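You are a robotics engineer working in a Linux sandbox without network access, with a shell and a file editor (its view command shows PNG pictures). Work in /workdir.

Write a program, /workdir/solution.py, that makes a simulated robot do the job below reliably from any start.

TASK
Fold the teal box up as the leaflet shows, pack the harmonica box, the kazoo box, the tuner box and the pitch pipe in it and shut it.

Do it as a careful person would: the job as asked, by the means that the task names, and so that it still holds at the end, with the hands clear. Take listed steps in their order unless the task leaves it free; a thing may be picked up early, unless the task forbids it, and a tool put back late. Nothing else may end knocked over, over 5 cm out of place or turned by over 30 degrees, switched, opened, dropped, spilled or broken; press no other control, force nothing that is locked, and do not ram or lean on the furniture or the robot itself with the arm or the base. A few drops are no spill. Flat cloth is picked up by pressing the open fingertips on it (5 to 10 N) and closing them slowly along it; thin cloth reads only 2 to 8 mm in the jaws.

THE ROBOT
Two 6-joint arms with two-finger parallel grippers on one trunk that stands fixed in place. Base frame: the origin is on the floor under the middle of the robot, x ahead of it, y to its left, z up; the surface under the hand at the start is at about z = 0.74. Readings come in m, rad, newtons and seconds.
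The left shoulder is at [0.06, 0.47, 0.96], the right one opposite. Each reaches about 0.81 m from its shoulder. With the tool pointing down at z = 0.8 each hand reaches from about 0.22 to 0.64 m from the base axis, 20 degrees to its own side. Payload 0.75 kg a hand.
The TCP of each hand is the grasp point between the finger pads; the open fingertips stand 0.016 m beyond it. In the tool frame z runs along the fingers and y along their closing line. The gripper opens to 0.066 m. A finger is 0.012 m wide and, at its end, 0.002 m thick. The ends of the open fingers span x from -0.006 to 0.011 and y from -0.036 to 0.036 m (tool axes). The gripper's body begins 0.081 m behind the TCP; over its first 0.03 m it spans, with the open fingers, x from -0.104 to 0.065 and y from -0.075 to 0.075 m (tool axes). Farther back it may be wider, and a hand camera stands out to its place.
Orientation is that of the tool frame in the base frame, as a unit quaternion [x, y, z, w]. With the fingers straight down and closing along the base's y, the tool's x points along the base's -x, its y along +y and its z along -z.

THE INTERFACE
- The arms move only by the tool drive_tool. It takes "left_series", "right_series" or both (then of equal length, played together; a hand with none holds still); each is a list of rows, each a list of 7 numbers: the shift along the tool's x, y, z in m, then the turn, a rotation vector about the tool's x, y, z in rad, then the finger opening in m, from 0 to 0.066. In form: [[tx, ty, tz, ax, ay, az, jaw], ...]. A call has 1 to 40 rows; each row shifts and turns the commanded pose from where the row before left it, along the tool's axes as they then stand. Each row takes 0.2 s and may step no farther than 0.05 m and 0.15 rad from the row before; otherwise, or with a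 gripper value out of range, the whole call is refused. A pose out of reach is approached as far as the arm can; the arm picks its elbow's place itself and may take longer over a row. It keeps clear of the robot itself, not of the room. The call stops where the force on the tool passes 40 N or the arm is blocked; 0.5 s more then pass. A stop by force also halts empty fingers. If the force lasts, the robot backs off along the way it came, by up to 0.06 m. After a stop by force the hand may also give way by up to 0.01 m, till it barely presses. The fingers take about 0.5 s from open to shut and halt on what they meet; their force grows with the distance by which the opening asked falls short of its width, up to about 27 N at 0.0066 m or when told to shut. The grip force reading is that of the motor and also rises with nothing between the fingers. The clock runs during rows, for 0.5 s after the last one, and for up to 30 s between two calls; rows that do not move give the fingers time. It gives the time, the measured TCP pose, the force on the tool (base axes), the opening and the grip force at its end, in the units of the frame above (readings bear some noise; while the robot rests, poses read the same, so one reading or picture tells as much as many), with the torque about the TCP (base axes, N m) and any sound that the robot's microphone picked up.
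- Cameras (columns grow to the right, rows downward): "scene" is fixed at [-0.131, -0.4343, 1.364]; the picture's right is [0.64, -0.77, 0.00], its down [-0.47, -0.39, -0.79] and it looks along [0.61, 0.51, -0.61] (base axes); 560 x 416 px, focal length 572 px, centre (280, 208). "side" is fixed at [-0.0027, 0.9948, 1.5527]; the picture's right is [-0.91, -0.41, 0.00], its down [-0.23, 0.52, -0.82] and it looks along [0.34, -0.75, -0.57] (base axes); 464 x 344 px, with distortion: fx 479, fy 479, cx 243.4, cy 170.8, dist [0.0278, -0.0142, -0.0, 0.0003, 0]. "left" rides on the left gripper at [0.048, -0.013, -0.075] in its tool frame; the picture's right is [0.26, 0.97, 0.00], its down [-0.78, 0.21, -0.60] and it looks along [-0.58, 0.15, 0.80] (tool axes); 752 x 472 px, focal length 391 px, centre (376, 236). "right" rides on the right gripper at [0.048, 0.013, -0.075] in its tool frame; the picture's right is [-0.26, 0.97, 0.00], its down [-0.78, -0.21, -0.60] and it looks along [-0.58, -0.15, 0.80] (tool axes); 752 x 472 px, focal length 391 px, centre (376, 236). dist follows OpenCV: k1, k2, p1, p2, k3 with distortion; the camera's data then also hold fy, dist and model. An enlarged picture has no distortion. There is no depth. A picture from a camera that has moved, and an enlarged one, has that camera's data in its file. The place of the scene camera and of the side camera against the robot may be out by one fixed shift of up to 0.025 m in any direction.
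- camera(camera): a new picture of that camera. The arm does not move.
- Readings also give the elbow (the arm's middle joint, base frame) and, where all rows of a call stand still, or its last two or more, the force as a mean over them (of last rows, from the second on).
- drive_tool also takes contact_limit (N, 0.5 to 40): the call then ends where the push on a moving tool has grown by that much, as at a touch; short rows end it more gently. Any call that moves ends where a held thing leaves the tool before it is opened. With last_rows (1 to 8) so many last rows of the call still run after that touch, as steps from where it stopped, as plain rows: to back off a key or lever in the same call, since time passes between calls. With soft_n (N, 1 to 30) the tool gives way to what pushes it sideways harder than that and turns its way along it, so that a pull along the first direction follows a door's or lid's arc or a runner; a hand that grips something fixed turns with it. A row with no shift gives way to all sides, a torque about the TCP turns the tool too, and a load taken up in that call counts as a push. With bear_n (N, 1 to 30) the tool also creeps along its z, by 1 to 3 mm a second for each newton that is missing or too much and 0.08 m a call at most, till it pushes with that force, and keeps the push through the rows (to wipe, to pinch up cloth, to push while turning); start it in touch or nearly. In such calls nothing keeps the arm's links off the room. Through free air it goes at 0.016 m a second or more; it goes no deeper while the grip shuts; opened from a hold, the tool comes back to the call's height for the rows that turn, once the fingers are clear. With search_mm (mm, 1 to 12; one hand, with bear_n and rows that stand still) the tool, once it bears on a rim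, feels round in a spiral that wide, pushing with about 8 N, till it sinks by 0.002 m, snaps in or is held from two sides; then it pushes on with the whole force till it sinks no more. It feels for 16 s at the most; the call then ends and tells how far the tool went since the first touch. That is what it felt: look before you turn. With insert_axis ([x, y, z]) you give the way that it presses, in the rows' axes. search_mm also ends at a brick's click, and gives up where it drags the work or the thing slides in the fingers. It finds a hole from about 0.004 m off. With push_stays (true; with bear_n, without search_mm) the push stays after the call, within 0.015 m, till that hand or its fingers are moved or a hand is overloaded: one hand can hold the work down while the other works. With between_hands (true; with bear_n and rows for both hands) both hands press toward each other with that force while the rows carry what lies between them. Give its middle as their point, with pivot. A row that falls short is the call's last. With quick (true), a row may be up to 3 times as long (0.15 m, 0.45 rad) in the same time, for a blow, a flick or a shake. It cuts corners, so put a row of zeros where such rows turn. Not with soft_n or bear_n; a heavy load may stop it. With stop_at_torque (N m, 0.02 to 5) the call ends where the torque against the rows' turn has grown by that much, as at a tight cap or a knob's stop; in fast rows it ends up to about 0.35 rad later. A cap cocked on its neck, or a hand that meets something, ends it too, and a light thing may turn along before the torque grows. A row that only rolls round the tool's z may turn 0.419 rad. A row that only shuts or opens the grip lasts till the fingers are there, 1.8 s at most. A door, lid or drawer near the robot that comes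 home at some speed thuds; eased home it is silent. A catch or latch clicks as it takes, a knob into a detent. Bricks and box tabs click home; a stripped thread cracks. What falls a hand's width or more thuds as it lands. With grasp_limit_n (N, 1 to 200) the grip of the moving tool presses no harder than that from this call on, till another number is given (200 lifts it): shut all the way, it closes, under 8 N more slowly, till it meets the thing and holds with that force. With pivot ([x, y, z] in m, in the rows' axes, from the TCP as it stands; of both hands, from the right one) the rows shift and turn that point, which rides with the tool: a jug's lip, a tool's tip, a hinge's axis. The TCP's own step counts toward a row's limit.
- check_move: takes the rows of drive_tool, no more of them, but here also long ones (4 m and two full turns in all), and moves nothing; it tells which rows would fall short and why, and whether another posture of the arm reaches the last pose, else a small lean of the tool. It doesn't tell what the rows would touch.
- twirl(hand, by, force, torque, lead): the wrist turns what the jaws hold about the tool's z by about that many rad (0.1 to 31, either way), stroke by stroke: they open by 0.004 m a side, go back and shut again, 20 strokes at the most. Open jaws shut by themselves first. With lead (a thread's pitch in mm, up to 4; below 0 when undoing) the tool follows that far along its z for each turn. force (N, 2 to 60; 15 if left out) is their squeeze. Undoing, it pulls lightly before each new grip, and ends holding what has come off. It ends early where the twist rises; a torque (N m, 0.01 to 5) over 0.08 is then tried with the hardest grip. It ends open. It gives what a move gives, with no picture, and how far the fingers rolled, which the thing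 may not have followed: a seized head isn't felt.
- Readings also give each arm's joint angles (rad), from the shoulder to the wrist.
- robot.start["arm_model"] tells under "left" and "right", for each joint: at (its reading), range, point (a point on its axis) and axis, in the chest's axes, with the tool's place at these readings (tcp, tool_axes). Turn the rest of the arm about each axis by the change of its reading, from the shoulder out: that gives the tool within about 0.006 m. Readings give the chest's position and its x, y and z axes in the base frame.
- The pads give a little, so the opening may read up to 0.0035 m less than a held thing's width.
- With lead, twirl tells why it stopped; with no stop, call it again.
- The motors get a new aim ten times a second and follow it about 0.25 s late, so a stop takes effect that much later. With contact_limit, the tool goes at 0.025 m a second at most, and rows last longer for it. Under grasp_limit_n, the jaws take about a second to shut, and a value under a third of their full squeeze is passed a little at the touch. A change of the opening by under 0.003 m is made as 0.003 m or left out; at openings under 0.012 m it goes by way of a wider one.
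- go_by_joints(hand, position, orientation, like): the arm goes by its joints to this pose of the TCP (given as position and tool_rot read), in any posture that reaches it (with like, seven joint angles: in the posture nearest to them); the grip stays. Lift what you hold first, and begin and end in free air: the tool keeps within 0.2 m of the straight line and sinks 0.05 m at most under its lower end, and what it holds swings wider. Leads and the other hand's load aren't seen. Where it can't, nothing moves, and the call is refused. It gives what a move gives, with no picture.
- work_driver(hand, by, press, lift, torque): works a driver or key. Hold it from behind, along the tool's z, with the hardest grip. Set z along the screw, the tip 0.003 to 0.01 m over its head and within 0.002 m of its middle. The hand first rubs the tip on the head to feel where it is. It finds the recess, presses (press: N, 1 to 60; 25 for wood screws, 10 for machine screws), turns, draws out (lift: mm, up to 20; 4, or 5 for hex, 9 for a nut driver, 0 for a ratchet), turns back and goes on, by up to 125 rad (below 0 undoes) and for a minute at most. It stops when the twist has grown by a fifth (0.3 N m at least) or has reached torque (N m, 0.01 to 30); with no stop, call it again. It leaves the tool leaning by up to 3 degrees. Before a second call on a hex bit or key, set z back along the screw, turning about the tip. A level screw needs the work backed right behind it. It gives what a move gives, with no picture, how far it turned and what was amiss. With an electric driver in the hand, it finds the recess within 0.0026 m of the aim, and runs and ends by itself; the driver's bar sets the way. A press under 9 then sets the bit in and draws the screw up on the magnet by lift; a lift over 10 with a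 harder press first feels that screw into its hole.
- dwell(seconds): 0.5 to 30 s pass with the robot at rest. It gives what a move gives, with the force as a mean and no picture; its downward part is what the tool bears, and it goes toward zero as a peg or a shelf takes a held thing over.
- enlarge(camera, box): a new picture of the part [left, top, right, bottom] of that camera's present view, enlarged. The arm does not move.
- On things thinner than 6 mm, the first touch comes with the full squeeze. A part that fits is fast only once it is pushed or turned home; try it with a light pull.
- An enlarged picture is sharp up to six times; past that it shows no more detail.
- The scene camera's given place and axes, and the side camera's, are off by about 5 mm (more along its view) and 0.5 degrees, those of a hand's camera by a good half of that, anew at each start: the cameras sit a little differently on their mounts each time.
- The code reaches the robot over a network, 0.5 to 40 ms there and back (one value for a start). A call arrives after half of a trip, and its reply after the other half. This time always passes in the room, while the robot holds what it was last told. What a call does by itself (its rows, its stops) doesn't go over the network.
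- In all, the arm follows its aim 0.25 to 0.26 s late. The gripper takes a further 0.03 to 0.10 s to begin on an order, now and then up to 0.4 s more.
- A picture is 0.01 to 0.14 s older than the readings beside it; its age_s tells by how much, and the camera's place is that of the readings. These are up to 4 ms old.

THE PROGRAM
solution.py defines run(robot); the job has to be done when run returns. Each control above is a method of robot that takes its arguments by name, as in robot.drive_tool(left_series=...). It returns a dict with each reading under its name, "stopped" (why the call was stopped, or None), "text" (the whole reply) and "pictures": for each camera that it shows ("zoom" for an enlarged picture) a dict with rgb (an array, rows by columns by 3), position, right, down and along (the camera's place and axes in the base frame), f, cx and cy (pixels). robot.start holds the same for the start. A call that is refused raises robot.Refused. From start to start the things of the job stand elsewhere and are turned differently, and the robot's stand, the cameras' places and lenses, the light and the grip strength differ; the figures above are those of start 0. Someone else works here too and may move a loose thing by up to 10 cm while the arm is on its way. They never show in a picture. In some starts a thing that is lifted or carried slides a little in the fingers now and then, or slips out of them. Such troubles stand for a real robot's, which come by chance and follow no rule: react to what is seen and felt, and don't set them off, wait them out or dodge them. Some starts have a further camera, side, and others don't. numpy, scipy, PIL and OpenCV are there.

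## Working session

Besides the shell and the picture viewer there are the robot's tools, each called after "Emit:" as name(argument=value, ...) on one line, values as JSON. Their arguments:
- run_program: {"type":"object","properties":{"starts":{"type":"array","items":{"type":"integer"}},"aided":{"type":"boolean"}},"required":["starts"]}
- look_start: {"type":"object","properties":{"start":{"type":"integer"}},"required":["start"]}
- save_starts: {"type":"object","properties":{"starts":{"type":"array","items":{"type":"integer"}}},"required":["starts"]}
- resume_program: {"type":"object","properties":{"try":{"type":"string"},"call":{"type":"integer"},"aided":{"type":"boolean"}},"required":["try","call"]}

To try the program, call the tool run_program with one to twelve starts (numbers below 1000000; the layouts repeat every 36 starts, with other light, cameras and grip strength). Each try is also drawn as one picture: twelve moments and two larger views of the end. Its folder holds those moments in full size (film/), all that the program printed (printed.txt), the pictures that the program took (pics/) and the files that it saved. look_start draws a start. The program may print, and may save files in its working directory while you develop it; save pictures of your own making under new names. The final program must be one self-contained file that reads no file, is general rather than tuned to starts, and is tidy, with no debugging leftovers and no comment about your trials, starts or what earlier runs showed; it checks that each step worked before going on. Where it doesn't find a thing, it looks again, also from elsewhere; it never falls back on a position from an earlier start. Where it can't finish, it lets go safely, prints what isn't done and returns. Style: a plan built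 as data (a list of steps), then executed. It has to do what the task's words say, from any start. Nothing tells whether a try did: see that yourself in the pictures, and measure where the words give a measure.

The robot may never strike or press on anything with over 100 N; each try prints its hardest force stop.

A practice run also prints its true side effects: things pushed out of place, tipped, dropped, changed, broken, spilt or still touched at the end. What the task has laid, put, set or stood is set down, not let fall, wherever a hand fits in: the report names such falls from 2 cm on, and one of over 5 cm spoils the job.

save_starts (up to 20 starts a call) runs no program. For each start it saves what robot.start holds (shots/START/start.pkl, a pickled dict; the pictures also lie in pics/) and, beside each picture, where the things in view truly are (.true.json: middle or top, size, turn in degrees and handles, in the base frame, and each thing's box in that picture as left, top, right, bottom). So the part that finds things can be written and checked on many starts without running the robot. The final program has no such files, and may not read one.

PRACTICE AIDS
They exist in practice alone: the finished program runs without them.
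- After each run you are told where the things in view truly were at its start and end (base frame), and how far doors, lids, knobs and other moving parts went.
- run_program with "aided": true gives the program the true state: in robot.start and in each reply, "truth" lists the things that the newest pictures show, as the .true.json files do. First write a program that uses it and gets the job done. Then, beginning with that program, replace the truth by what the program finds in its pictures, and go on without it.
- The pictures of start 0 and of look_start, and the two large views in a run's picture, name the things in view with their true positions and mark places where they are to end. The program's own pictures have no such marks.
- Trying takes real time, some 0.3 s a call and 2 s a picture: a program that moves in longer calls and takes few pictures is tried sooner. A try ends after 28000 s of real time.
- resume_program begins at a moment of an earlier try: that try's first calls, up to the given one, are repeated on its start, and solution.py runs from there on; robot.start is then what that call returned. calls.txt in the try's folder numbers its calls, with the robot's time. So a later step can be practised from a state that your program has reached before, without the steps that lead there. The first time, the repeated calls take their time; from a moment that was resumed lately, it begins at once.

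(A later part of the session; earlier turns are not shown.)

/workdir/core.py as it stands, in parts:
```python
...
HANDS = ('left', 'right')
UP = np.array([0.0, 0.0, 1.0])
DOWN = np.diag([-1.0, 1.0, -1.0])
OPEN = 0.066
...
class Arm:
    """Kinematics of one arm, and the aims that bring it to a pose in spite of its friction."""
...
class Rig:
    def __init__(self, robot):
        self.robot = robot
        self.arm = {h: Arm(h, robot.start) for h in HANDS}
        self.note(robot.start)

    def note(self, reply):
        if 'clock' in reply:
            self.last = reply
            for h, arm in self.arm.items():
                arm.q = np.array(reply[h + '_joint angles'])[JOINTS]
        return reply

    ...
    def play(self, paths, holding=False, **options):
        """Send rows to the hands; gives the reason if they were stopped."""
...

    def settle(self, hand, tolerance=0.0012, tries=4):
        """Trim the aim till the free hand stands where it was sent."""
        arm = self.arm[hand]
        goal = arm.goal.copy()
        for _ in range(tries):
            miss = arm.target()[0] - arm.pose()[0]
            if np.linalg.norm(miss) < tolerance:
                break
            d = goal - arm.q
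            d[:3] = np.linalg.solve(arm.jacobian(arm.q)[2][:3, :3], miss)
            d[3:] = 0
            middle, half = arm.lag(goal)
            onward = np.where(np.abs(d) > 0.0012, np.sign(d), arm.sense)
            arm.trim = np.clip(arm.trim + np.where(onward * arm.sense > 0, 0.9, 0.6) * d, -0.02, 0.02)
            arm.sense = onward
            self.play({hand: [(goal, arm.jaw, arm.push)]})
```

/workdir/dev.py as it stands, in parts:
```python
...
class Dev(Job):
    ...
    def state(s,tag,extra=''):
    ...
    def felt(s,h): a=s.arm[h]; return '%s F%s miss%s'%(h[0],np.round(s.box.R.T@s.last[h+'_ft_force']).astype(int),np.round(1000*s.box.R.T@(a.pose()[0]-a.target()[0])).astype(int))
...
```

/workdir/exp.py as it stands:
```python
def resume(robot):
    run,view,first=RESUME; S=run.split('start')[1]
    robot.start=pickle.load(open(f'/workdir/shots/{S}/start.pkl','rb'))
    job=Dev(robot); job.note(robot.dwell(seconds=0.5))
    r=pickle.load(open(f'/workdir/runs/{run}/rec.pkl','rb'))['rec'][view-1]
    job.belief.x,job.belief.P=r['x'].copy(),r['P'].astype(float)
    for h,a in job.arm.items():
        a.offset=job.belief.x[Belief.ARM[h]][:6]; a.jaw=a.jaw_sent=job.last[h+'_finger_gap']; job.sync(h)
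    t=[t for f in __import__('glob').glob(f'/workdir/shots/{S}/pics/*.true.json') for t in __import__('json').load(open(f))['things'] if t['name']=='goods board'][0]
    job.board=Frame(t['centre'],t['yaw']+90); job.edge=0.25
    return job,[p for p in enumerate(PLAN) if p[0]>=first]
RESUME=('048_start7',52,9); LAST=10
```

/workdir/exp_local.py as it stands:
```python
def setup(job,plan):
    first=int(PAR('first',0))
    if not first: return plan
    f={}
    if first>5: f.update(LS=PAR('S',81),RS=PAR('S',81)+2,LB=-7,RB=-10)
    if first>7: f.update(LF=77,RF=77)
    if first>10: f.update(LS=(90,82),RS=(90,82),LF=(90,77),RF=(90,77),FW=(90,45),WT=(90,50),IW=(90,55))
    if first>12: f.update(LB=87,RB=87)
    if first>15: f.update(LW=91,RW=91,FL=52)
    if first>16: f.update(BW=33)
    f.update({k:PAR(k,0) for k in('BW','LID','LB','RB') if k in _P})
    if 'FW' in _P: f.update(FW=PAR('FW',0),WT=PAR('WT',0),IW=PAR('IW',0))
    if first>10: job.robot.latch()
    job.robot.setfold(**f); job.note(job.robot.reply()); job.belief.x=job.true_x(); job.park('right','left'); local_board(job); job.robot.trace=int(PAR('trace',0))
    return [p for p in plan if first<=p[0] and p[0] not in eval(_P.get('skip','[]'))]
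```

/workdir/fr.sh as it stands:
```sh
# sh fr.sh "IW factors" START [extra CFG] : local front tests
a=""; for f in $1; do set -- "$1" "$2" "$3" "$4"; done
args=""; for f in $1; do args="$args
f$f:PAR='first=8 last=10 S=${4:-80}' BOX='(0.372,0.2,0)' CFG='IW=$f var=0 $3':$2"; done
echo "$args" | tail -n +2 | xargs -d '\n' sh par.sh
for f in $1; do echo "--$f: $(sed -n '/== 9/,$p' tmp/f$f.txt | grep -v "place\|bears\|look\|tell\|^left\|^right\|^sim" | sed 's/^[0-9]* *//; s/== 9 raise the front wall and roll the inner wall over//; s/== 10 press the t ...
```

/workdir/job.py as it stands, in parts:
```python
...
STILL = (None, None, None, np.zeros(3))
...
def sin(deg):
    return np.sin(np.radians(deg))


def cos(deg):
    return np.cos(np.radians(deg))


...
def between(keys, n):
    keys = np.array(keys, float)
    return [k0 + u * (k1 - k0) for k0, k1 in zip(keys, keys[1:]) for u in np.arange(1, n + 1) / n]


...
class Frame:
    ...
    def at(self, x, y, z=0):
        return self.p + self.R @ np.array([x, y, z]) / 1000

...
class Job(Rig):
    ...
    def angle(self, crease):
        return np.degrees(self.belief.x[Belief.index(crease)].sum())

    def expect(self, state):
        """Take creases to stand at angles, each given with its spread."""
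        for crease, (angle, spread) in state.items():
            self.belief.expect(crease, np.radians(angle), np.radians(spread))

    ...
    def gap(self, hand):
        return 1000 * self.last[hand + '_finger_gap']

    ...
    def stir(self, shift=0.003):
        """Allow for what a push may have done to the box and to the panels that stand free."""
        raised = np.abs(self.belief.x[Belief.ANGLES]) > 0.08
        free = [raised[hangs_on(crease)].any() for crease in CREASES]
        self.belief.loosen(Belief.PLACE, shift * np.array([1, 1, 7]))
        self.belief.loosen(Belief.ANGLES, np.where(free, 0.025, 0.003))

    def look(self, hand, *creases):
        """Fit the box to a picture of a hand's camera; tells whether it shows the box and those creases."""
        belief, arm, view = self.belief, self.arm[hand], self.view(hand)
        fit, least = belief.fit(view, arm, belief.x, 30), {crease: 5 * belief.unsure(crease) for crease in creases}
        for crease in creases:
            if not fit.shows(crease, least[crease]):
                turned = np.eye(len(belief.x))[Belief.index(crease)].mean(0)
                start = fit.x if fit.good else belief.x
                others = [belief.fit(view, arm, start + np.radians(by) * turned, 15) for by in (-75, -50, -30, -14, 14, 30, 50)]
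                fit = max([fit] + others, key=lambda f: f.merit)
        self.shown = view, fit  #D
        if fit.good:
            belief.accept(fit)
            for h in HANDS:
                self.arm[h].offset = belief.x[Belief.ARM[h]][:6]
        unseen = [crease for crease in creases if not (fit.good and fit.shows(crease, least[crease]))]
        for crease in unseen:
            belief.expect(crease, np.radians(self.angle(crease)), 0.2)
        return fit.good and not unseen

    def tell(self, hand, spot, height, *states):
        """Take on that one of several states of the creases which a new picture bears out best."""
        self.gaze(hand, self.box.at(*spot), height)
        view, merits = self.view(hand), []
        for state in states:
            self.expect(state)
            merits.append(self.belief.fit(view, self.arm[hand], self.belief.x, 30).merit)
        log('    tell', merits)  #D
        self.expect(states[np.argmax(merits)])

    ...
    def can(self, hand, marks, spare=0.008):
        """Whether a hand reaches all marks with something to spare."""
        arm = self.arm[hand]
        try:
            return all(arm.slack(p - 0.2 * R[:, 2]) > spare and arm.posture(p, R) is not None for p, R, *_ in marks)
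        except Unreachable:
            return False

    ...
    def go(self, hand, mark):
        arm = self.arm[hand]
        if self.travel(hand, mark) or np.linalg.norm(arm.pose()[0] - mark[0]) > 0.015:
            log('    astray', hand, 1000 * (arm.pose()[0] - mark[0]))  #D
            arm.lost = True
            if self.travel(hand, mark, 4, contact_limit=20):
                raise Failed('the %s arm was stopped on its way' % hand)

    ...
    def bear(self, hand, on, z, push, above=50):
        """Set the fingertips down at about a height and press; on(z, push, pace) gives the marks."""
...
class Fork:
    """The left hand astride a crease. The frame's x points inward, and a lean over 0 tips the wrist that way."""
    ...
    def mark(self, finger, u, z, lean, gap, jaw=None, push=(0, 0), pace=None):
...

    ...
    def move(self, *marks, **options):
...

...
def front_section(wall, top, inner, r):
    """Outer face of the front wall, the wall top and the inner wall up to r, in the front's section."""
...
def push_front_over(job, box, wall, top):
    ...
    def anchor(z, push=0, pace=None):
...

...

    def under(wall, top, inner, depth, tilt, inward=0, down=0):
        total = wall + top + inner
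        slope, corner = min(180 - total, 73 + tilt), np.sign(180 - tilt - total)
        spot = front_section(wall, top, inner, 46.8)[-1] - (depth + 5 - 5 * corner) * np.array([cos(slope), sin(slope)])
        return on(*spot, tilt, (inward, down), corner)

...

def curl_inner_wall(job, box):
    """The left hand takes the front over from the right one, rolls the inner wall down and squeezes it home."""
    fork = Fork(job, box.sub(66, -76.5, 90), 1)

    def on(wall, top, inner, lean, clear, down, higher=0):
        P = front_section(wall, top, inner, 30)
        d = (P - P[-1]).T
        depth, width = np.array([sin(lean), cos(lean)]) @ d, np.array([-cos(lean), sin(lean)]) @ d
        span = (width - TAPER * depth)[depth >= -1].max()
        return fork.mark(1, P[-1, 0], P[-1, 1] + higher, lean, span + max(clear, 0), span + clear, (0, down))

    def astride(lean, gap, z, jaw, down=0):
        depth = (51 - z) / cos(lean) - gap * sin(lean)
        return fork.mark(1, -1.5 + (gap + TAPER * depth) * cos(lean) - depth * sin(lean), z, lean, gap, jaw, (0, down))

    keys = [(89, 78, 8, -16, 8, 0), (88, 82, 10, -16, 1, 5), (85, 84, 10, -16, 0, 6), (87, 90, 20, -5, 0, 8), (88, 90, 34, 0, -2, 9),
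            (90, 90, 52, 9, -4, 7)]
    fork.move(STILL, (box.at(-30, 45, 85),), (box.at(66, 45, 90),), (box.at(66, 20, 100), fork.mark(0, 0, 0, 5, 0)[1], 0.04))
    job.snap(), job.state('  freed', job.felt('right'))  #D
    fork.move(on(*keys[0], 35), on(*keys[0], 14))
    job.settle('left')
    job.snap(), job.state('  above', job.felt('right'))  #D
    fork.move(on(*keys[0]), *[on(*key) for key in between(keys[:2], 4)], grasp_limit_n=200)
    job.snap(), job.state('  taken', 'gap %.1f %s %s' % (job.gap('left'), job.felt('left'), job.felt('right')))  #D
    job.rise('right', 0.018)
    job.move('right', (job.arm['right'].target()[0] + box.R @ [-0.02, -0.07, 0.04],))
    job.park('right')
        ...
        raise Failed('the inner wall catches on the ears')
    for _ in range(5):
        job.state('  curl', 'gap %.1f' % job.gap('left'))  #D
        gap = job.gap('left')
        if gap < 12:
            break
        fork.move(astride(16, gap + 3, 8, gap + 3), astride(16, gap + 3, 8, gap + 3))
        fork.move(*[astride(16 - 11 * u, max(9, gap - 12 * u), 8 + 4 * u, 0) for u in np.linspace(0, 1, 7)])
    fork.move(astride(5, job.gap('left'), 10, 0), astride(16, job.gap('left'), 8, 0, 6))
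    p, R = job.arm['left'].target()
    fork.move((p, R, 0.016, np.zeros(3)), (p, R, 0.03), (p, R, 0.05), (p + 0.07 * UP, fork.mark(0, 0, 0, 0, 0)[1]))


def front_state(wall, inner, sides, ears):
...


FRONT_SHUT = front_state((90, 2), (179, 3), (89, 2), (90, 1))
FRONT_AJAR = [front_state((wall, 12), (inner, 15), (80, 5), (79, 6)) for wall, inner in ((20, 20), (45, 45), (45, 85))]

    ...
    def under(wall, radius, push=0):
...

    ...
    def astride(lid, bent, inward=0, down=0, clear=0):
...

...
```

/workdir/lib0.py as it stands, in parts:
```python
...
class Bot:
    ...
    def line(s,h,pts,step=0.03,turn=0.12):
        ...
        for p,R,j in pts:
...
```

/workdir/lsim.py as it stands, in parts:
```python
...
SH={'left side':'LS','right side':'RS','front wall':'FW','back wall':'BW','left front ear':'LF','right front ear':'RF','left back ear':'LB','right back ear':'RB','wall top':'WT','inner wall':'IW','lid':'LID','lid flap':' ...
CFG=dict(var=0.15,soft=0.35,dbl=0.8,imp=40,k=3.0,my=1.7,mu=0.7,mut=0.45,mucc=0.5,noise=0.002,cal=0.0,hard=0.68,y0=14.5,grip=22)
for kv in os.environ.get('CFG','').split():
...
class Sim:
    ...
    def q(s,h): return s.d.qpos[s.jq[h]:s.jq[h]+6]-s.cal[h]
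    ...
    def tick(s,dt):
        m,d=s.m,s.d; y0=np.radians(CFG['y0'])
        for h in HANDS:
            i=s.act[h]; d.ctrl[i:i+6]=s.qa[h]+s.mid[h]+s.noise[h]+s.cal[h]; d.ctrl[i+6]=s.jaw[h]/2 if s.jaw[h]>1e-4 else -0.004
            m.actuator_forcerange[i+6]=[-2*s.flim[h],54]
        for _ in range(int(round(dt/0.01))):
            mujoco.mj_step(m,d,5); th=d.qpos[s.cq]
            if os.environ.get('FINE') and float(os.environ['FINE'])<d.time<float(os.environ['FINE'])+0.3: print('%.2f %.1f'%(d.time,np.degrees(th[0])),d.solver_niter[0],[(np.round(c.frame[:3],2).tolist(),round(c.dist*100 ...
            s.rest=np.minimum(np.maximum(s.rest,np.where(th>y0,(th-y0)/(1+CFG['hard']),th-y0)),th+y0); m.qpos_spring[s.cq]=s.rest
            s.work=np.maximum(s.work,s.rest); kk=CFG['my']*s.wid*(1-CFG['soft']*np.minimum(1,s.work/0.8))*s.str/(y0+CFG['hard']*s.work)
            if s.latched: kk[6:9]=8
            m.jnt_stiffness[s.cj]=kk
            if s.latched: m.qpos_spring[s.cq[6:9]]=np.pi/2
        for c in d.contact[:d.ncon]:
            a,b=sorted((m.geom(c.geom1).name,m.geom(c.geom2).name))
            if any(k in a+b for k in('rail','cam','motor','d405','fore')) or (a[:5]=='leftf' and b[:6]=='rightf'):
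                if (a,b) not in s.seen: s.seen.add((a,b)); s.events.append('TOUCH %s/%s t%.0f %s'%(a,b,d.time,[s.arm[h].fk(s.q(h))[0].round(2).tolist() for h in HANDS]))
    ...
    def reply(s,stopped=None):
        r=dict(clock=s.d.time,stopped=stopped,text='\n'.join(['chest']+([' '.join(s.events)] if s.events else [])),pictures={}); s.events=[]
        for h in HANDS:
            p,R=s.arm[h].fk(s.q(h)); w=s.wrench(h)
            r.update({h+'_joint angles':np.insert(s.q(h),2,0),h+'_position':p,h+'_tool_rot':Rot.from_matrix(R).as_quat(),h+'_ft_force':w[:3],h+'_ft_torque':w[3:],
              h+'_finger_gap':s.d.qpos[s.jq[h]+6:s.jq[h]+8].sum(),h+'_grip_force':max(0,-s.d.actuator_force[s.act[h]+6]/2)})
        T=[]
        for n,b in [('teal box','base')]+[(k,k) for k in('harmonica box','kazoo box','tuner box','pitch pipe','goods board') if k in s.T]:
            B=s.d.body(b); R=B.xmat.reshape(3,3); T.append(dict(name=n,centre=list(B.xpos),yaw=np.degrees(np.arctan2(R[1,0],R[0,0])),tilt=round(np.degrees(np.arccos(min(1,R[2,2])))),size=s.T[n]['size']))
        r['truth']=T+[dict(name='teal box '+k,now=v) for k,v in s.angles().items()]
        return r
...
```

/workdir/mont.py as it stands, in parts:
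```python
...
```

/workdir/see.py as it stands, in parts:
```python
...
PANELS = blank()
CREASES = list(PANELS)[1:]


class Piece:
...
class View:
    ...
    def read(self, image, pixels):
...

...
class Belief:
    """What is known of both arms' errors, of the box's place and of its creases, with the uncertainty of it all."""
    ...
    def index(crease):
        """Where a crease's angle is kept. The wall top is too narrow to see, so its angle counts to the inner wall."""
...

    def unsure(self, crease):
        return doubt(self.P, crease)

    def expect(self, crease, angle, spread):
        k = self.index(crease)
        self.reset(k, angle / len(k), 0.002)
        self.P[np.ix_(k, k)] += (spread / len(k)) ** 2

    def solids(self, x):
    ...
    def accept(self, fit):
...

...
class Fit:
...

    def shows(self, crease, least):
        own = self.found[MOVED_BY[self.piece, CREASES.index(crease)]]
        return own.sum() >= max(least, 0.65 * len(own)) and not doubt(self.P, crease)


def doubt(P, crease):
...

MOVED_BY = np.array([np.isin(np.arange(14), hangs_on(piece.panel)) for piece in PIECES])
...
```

```bash
cd /workdir; cut -c1-200 runs/049_start7/log.txt | grep -v "place" | head -40; ls runs/049_start7/pics | grep zoom | grep png | head -8 | tr '\n' ' '; python3 mont.py tmp/m.png 4 0.55 $(ls runs/049_start7/pics/*zoom.png | head -8)
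```

```text
613 == 9 raise the front wall and roll the inner wall over box 369,202,0 LS=79 RS=85 LF=77 RF=76 LB=-3 WT=8 IW=12 
618 look1 l 101/103 RB=-12 | LS=79~0.3 sd0.6 err 5,-4,-1 
623 look2 l 162/178 | FW=0~0.3 IW=20~0.3 sd0.7 err 5,-4,-1 
632   bears left z 7.0 push 23 F [-4. -0. 30.]
640   up 14,38 FW=16 WT=23 IW=30 r F[ 0 -2 -9] miss[2 0 4]
642   up 42,37 RS=82 FW=42 r F[ -7 -17   2] miss[ 4 -2  0]
643   up 16,21 FW=17 WT=10 IW=15 r F[1 3 5] miss[ 0  0 -3]
649   up 41,37 FW=49 WT=16 IW=20 r F[ -5 -14   4] miss[ 3 -1  1]
651   up 88,37 LS=76 RS=78 FW=92 LF=94 RF=96 r F[ -5 -11   7] miss[ 2 -2  1]
652   up 87,55 LF=102 RF=105 WT=24 IW=28 r F[ -5 -10  10] miss[0 0 1]
654   up 84,84 LS=81 RS=81 FW=88 LF=100 RF=96 WT=48 IW=37 r F[-4 -8 17] miss[ 1 -1  3]
660   freed LS=87 RS=87 FW=85 LF=89 RF=89 WT=74 IW=41 r F[ 1  3 10] miss[-7 -2 -6]
665   above box 357,178,14 WT=79 IW=36 r F[2 1 3] miss[ -9  -7 -19]
667   taken gap 40.9 l F[ 7 -8 18] miss[ 1 -5 13] r F[0 1 3] miss[ -8  -8 -21]
676   eased WT=75 IW=22 gap 38.0
680   down LS=90 RS=90 FW=78 WT=78 IW=38 z 47.7
683   eased LS=87 RS=87 FW=82 IW=20 gap 40.0
687   down LS=90 RS=90 FW=78 IW=39 z 48.4
691   eased LS=83 RS=87 FW=83 WT=62 IW=22 gap 39.7
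695   down tilt3 LS=89 RS=89 WT=81 IW=38 z 46.5
698 TROUBLE box 355,197,9 IW=31 close_front:1318 | curl_inner_wall:1289 Failed('the inner wall catches on the ears')
709 look3 l BAD 107/197 box 354,209,11 LS=79 RS=85 FW=49 LF=78 RF=83 WT=51 IW=22 |  sd0.8 err 20,-11,-12 IW-28
712 look4 l 307/361 |  sd0.9 err 6,-5,-1 IW-23 RF-15
720 look5 l 57/91 | LS=79~0.3 sd0.8 err 6,-5,-1 IW-23
733 look6 l BAD 49/93 box 368,198,1 | LS=79~0.5 sd1.3 err 7,-3,-1 FW+6 IW-23
736 look7 l 159/233 | LS=78~0.4 sd0.9 err 5,-6,-1 FW+7 IW-23
741 look8 l BAD 76/164 | FW=55~0.8 IW=50~1.6 sd0.7 err 5,-6,-1 FW+7 IW-23 RF-14
747 look9 l UNSEEN 138/149 | FW=49~0.6 IW=74~0.9 sd0.8 err 5,-5,-1 RF-12
753 look10 l 264/319 | FW=49~0.5 IW=72~0.4 sd0.6 err 5,-5,-1 RF-12
764   bears left z 7.3 push 23 F [ 3. -5. 21.]
781   freed box 360,225,-5 LS=75 FW=53 WT=46 r F[-4 -9  3] miss[-4  3  1]
786   above box 380,228,-16 FW=30 RF=76 WT=42 IW=20 r F[-4 -6  2] miss[-4  4  1]
788   taken box 384,230,-18 FW=24 gap 42.9 l F[ 3 -3  6] miss[-2 -3  0] r F[-2 -6  2] miss[-4  4  1]
796   eased box 387,231,-20 WT=40 gap 38.6
800   down box 384,230,-21 FW=33 RF=96 z 6.2
800   curl gap 28.4
803   curl box 380,217,-10 tilt2 FW=29 RF=79 gap 2.3
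    tell [np.int64(-104), np.int64(-71), np.int64(132), np.int64(-126)]
814 look12 l 133/190 box 380,198,-9 FW=36 | FW=39~1.4 sd0.9 err 2,-5,0 FW+3 IW-13
814 TROUBLE close_front:1323 Failed('the inner wall is not in its slots')
1101_zoom.png 1102_zoom.png 1105_zoom.png 1106_zoom.png 1117_zoom.png 1118_zoom.png 1121_zoom.png 1122_zoom.png 
```

View /workdir/tmp/m.png

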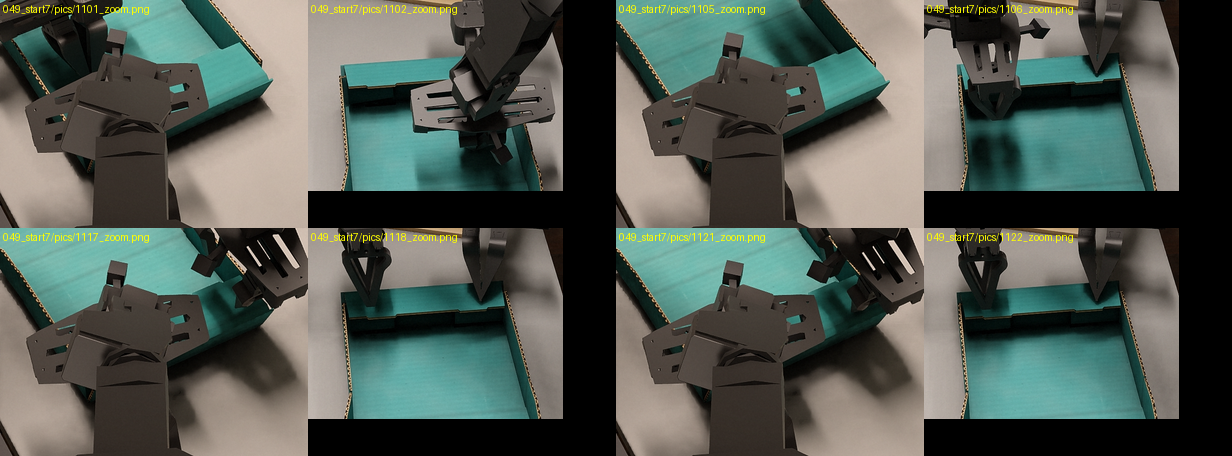

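```bash
cd /workdir; python3 mont.py tmp/m.png 4 0.6 $(ls runs/049_start7/pics/*zoom.png | sort -t/ -k4 -n | head -8); sed -n '41,200p' runs/049_start7/log.txt | grep -v "place\|look\|tell\|bears" | cut -c1-130 | tail -22
```

```text
970   up 59,41 RS=81 FW=52 WT=48 r F[ -6 -13   3] miss[0 4 4]
972   up 88,41 FW=69 LF=86 RF=84 WT=58 IW=23 r F[-4 -8  5] miss[-1  1  1]
974   up 87,55 LF=91 WT=62 IW=28 r F[ -5 -11   9] miss[-3  1  1]
975   up 84,84 LS=86 RS=86 FW=66 LF=94 WT=72 IW=37 r F[-3 -4 13] miss[-2  0  1]
982   freed LS=90 RS=90 LF=91 RF=88 WT=78 r F[ 0  0 12] miss[-2 -2 -3]
986   above r F[ 0  0 11] miss[-2 -1 -3]
988   taken gap 41.2 l F[ 4 -5 17] miss[ 1 -6 10] r F[ 0 -1 12] miss[-2 -1 -3]
997   eased tilt1 FW=60 LF=88 WT=88 IW=24 gap 38.9
   STOP stopped in row 15 (left hand): the force on the tool passed its limit at 48 N (the readings are from after the
1000   down box 375,198,1 LF=92 RF=92 WT=59 IW=61 z 51.7
1004   eased tilt6 LF=88 RF=88 WT=73 IW=45 gap 40.0
1008   down box 364,217,2 tilt56 LS=79 RS=81 RF=83 WT=59 IW=41 z 18.9
1008   curl tilt56 gap 27.3
1011   curl box 371,208,3 tilt57 RS=74 FW=57 LF=80 RF=78 WT=44 IW=52 gap 18.0
1015   curl box 376,202,1 tilt62 FW=62 gap 18.6
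1018   curl tilt64 WT=37 IW=55 gap 14.5
1022   curl tilt67 LS=76 FW=67 RF=82 WT=30 IW=61 gap 8.7
1042 TROUBLE close_front:1323 Failed('the inner wall is not in its slots')
FAILED run:1870 | carry_out:1764 Failed(Failed('the inner wall is not in its slots'))
1047 == END box 377,231,0 LS=76 RS=74 FW=45 LF=77 RF=72 RB=-12 WT=44 IW=37 
left [ 32.3   3.6  -9.1 -40.2 -37.8 -91.6   1.   -1.3  -0.9  -4.4   3.1   1.8]
right [  7.8   7.7  -3.7 -49.1  23.4 -29.1   1.    2.6  -6.2   3.3   0.6  -0.7]
```

View /workdir/tmp/m.png

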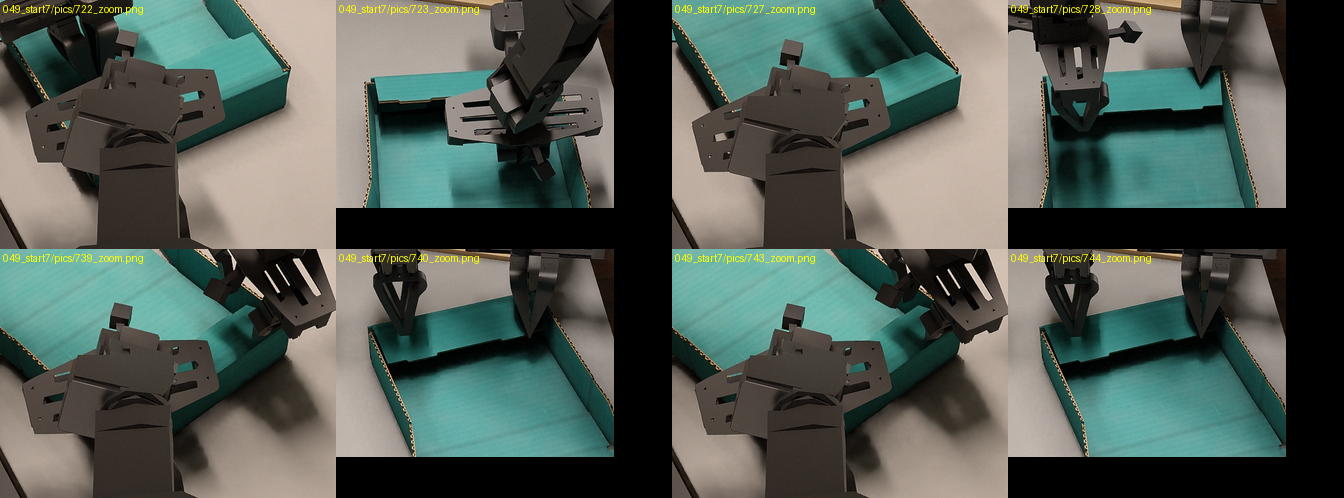

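```bash
cd /workdir
python3 - <<'E'
def sub(f,a,b):
    s=open(f).read(); assert s.count(a)==1,(f,a,s.count(a)); open(f,'w').write(s.replace(a,b))
sub('core.py','''        self.arm = {h: Arm(h, robot.start) for h in HANDS}
''','''        self.arm = {h: Arm(h, robot.start) for h in HANDS}
        self.clicks = 0
''')
sub('core.py','''            self.last = reply
''','''            self.last = reply
            self.clicks += sum(line.count('click') for line in reply['text'].splitlines() if line.startswith('heard'))
''')
sub('core.py','''    def settle(self, hand,''','''    def freeze(self, hand, push):
        """Leave a hand where it has got to, held there mostly by the friction of its joints."""
        arm = self.arm[hand]
        arm.goal, arm.sense, arm.trim = arm.q.copy(), np.zeros(6), np.zeros(6)
        self.play({hand: [(arm.goal, arm.jaw, -push * UP)]})

    def settle(self, hand,''')
s=open('job.py').read()
a=s.index("    def look(self, hand, *creases):"); b=s.index("    def tell(self, hand")
s=s[:a]+'''    def look(self, hand, *creases):
        """Fit the box to a picture of a hand's camera; tells whether it shows the box and those creases."""
        belief, arm, view = self.belief, self.arm[hand], self.view(hand)
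        unsure = {crease: (np.radians(self.angle(crease)), belief.spread(crease)) for crease in SEEN_CREASES if belief.unsure(crease)}
        fit = belief.fit(view, arm, belief.x, 30)
        for crease in dict.fromkeys([*creases, *unsure]):
            if not fit.shows(crease, 5 * (crease in unsure)) and (crease in creases or fit.own(crease).size > 10):
                turned = np.eye(len(belief.x))[Belief.index(crease)].mean(0)
                start = fit.x if fit.good else belief.x
                others = [belief.fit(view, arm, start + np.radians(by) * turned, 15) for by in (-75, -50, -30, -14, 14, 30, 50)]
                fit = max([fit] + others, key=lambda f: f.merit)
        self.shown = view, fit  #D
        unseen = [crease for crease in {*creases, *unsure} if not (fit.good and fit.shows(crease, 5 * (crease in unsure)))]
        if fit.good:
            belief.accept(fit)
            for h in HANDS:
                self.arm[h].offset = belief.x[Belief.ARM[h]][:6]
        for crease in unseen:
            belief.expect(crease, *unsure.get(crease, (np.radians(self.angle(crease)), 0.2)))
        return fit.good and not set(unseen) & set(creases)

'''+s[b:]
a=s.index("    def under(wall, top, inner, depth, tilt"); b=s.index("def curl_inner_wall")
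s=s[:a]+'''    def under(wall, top, inner, depth, tilt, inward=0, down=0, clear=0):
        total = wall + top + inner
        slope, corner = min(180 - total, 73 + tilt), np.sign(180 - tilt - total)
        spot = front_section(wall, top, inner, 46.8)[-1] - (depth + 5 - 5 * corner) * np.array([cos(slope), sin(slope)])
        return on(*(spot + clear * np.array([-sin(slope), cos(slope)])), tilt, (inward, down), corner)

    def follow(keys):
        for pair in zip(keys, keys[1:]):
            job.move('right', *[under(*key) for key in between(pair, 6)])
            job.state('  up %d,%d' % tuple(pair[1][:2]), job.felt('right'))  #D

    job.bear('left', anchor, 4, 23, 86)
    job.go('right', on(min(-50, front_section(wall, top, 0, 46.8)[-1, 0] - 14), 70 + wall, 25))
    while True:
        edge = front_section(wall, top, 0, 46.8)[-1]
        depth = min(20, edge[1] - 6)
        first = (wall, top, 0, depth, 25, 0, 0)
        job.move('right', under(*first, 14) if wall + top > 75 else on(edge[0] - 14, edge[1] - depth, 25))
        job.settle('right')
        job.move('right', under(*first))
        if depth > 17:
            break
        follow([first, (wall + 14, top + 19, 9, depth, 28, 2, -2), (42, top + 18, 8, depth, 30, 2, -1), (16, top + 2, 0, depth, 25, 0, 0)])
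        wall, top = 15, top + 2
        job.move('right', on(*(front_section(wall, top, 0, 46.8)[-1] - [20, depth]), 25))
    more = next((more for more in range(0, 12, 2) if job.can('right', [under(89, 86, 10, depth, 40 + more)], 0.02)), 12)
    top = min(top + 16, 78)
    follow([first, (min(wall + 26, 72), top, 6, depth, 32, 4, -1), (88, top, 6, depth, 45, 4, 0),
            (87, max(55, top + 4), 9, depth, 43 + more / 2, 3, 4), (84, 84, 10, depth, 40 + more, -1, 8)])
    job.move('left', STILL, anchor(16))
    job.freeze('right', 3)


'''+s[b:]
open('job.py','w').write(s)
sub('job.py','''def curl_inner_wall(job, box):
    """The left hand takes the front over from the right one, rolls the inner wall down and squeezes it home."""
    fork = Fork(job, box.sub(66, -76.5, 90), 1)
''','''def curl_inner_wall(job):
    """The left hand takes the front over from the right one, rolls the inner wall down and squeezes it home."""
    box = job.box
    job.move('left', (box.at(-30, 45, 85),), (box.at(20, 45, 90),), (box.at(20, 20, 110), box.R @ DOWN, OPEN))
    job.stir(0.005)
    job.expect(FRONT_HELD)
    job.look('left')
    job.expect(FRONT_AJAR[2])
    box = job.box
    fork = Fork(job, box.sub(66, -76.5, 90), 1)
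''')
sub('job.py','''    fork.move(STILL, (box.at(-30, 45, 85),), (box.at(66, 45, 90),), (box.at(66, 20, 100), fork.mark(0, 0, 0, 5, 0)[1], 0.04))
''','''    fork.move((box.at(66, 20, 100), fork.mark(0, 0, 0, 5, 0)[1], 0.04))
''')
sub('job.py',"    curl_inner_wall(job, box)\n","    curl_inner_wall(job)\n")
sub('job.py',"FRONT_AJAR = [","FRONT_HELD = front_state((85, 4), (100, 10), (87, 4), (91, 4))\nFRONT_AJAR = [")
sub('job.py','''    fork.move(astride(5, job.gap('left'), 10, 0), astride(16, job.gap('left'), 8, 0, 6))
''','''    for down in (6, 14, 22):
        fork.move(astride(5, job.gap('left'), 10, 0), astride(16, job.gap('left'), 8, 0, down))
        job.state('  seat', 'gap %.1f' % job.gap('left'))  #D
        if job.clicks > clicks:
            break
''')
sub('job.py','''    fork = Fork(job, box.sub(66, -76.5, 90), 1)

    def on(wall, top, inner, lean''','''    fork, clicks = Fork(job, box.sub(66, -76.5, 90), 1), job.clicks

    def on(wall, top, inner, lean''')
sub('see.py','''CREASES = list(PANELS)[1:]
''','''CREASES = list(PANELS)[1:]
SEEN_CREASES = [name for name in CREASES if name != 'wall top']
''')
sub('see.py','''        return doubt(self.P, crease)

''','''        return doubt(self.P, crease)

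    def spread(self, crease):
        k = self.index(crease)
        return np.sqrt(self.P[np.ix_(k, k)].sum())

''')
sub('see.py','''    def shows(self, crease, least):
        own = self.found[MOVED_BY[self.piece, CREASES.index(crease)]]
''','''    def own(self, crease):
        return self.found[MOVED_BY[self.piece, CREASES.index(crease)]]

    def shows(self, crease, least):
        own = self.own(crease)
''')
sub('lsim.py',"            if s.latched: kk[6:9]=8\n","            if not getattr(s,'clicked',0) and th[6]>1.5 and th[7]>1.35 and th[7]+th[8]>3.08: s.clicked=1; s.events.append('heard: click')\n            if s.latched: kk[6:9]=8\n")
sub('lsim.py',"text='\\n'.join(['chest']+([' '.join(s.events)] if s.events else []))","text='\\n'.join(['chest']+s.events)")
sub('lsim.py',"soft=0.35,dbl=0.8,imp=40,k=3.0,my=1.7","soft=0.05,dbl=0.85,imp=40,k=3.0,my=1.45")
E
sed -i 's/; s\/TROUBLE.\*Failed/; s\/ [lr] F\\[[^]]*\\]\/\/g; s\/TROUBLE.*Failed/' fr.sh; cp exp_local.py exp.py; sh mk.sh; CUT=1000 sh fr.sh "1.1 0.96 0.92 0.85" 7 | sed 's/;up 13.*;up 87/;up 87/'
```

```text
--1.1:  box 371,206,0 LS=80 RS=82 LF=77 RF=77 WT=14 ;up 87,55 LF=98 RF=98 WT=39 miss[-1 2 5];up 84,84 LS=85 RS=85 FW=84 LF=95 RF=94 WT=75 IW=12 miss[-1 0 4];freed miss[0 0 1];above miss[0 0 1];taken LS=88 RS=88 WT=86 gap 41.6 miss[ 1 -2 0] miss[0 0 0];eased gap 41.2;down box 373,197,0 FW=89 LF=90 WT=94 IW=64 z 13.3;curl gap 27.8;curl box 375,193,0 WT=72 IW=95 gap 17.5;curl box 377,189,0 WT=67 IW=103 gap 15.2;curl IW=108 gap 12.9;curl box 377,192,0 IW=112 gap 8.5;SOUND heard: click;seat WT=87 IW=94 gap 15.4;| box 377,192,0 LS=89 RS=89 FW=89 LF=90 RF=90 WT=83 IW=96 ;== END box 377,192,0 LS=89 RS=89 FW=89 LF=90 RF=90 WT=85 IW=94 ;
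--0.96:  box 371,209,0 LS=80 RS=82 LF=77 RF=77 WT=4 IW=12 ;up 87,55 LF=95 RF=96 WT=24 IW=31 miss[-1 2 5];up 84,84 LS=84 FW=83 LF=90 RF=89 WT=61 IW=34 miss[-1 0 3];freed miss[0 1 1];above miss[0 1 1];taken IW=35 gap 41.7 miss[ 1 -2 -1] miss[0 0 0];eased WT=69 IW=32 gap 41.3;down box 373,198,0 LS=90 RS=90 FW=89 WT=92 IW=65 z 11.9;curl gap 27.8;curl box 375,196,0 WT=69 IW=111 gap 8.5;SOUND heard: click;seat WT=85 IW=97 gap 15.4;| box 377,193,0 LS=89 RS=89 FW=89 LF=90 RF=90 WT=80 IW=99 ;== END box 377,193,0 LS=89 RS=89 FW=89 LF=90 RF=90 WT=82 IW=97 ;
--0.92:  box 371,210,0 LS=80 RS=82 LF=77 RF=77 IW=16 ;up 87,55 LF=94 RF=94 WT=18 IW=39 miss[-1 2 5];up 84,84 FW=84 LF=89 RF=89 WT=46 IW=50 miss[-1 0 3];freed miss[0 1 1];above miss[0 1 1];taken LS=83 WT=49 IW=54 gap 41.6 miss[ 1 -2 0] miss[0 0 0];eased gap 41.3;down LS=87 RS=87 FW=90 LF=92 RF=92 WT=62 IW=97 z 12.2;curl gap 27.2;curl box 375,198,0 tilt2 IW=120 gap 8.3;seat box 375,195,0 gap 15.9;seat box 375,198,0 gap 15.6;seat box 373,200,0 gap 15.0;| box 236,380,-46 tilt12 LS=89 RS=89 FW=90 LF=90 RF=90 WT=57 IW=122 ;TROUBLE tilt12 seat_tabs:1355 | bear:836 | go:813 | travel:240 | posture:126 | ik:106 Unreachable('left arm: joint at its end [ 0.85 -0.06 2.48 -0. 0.72 4.75]')
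--0.85:  box 371,212,0 LS=80 RS=82 LF=77 RF=77 IW=19 ;up 14,37 FW=12 WT=12 IW=43 miss[ 1 -1 0];up 42,36 FW=40 miss[ 1 -1 1];up 16,20 FW=16 WT=2 IW=24 miss[ 0 -1 0];up 41,36 FW=41 WT=11 IW=40 miss[0 1 3];up 88,36 FW=90 LF=91 RF=91 IW=35 miss[0 2 3];up 87,55 WT=14 IW=45 miss[-1 2 5];up 84,84 FW=86 WT=18 IW=79 miss[-1 0 3];freed miss[0 1 1];above miss[0 1 1];taken IW=85 gap 40.5 miss[-1 -3 1] miss[0 0 0];eased gap 40.6;down LS=83 FW=89 WT=24 IW=114 z 29.1;curl gap 32.1;curl box 377,190,0 RS=85 WT=33 gap 26.5;curl LS=87 WT=40 IW=120 gap 19.0;curl RS=88 WT=55 IW=124 gap 8.6;seat gap 14.4;seat WT=58 IW=122 gap 15.4;seat box 374,194,0 LS=89 WT=66 IW=115 gap 15.9;TROUBLE('the inner wall is not in its slots')
```

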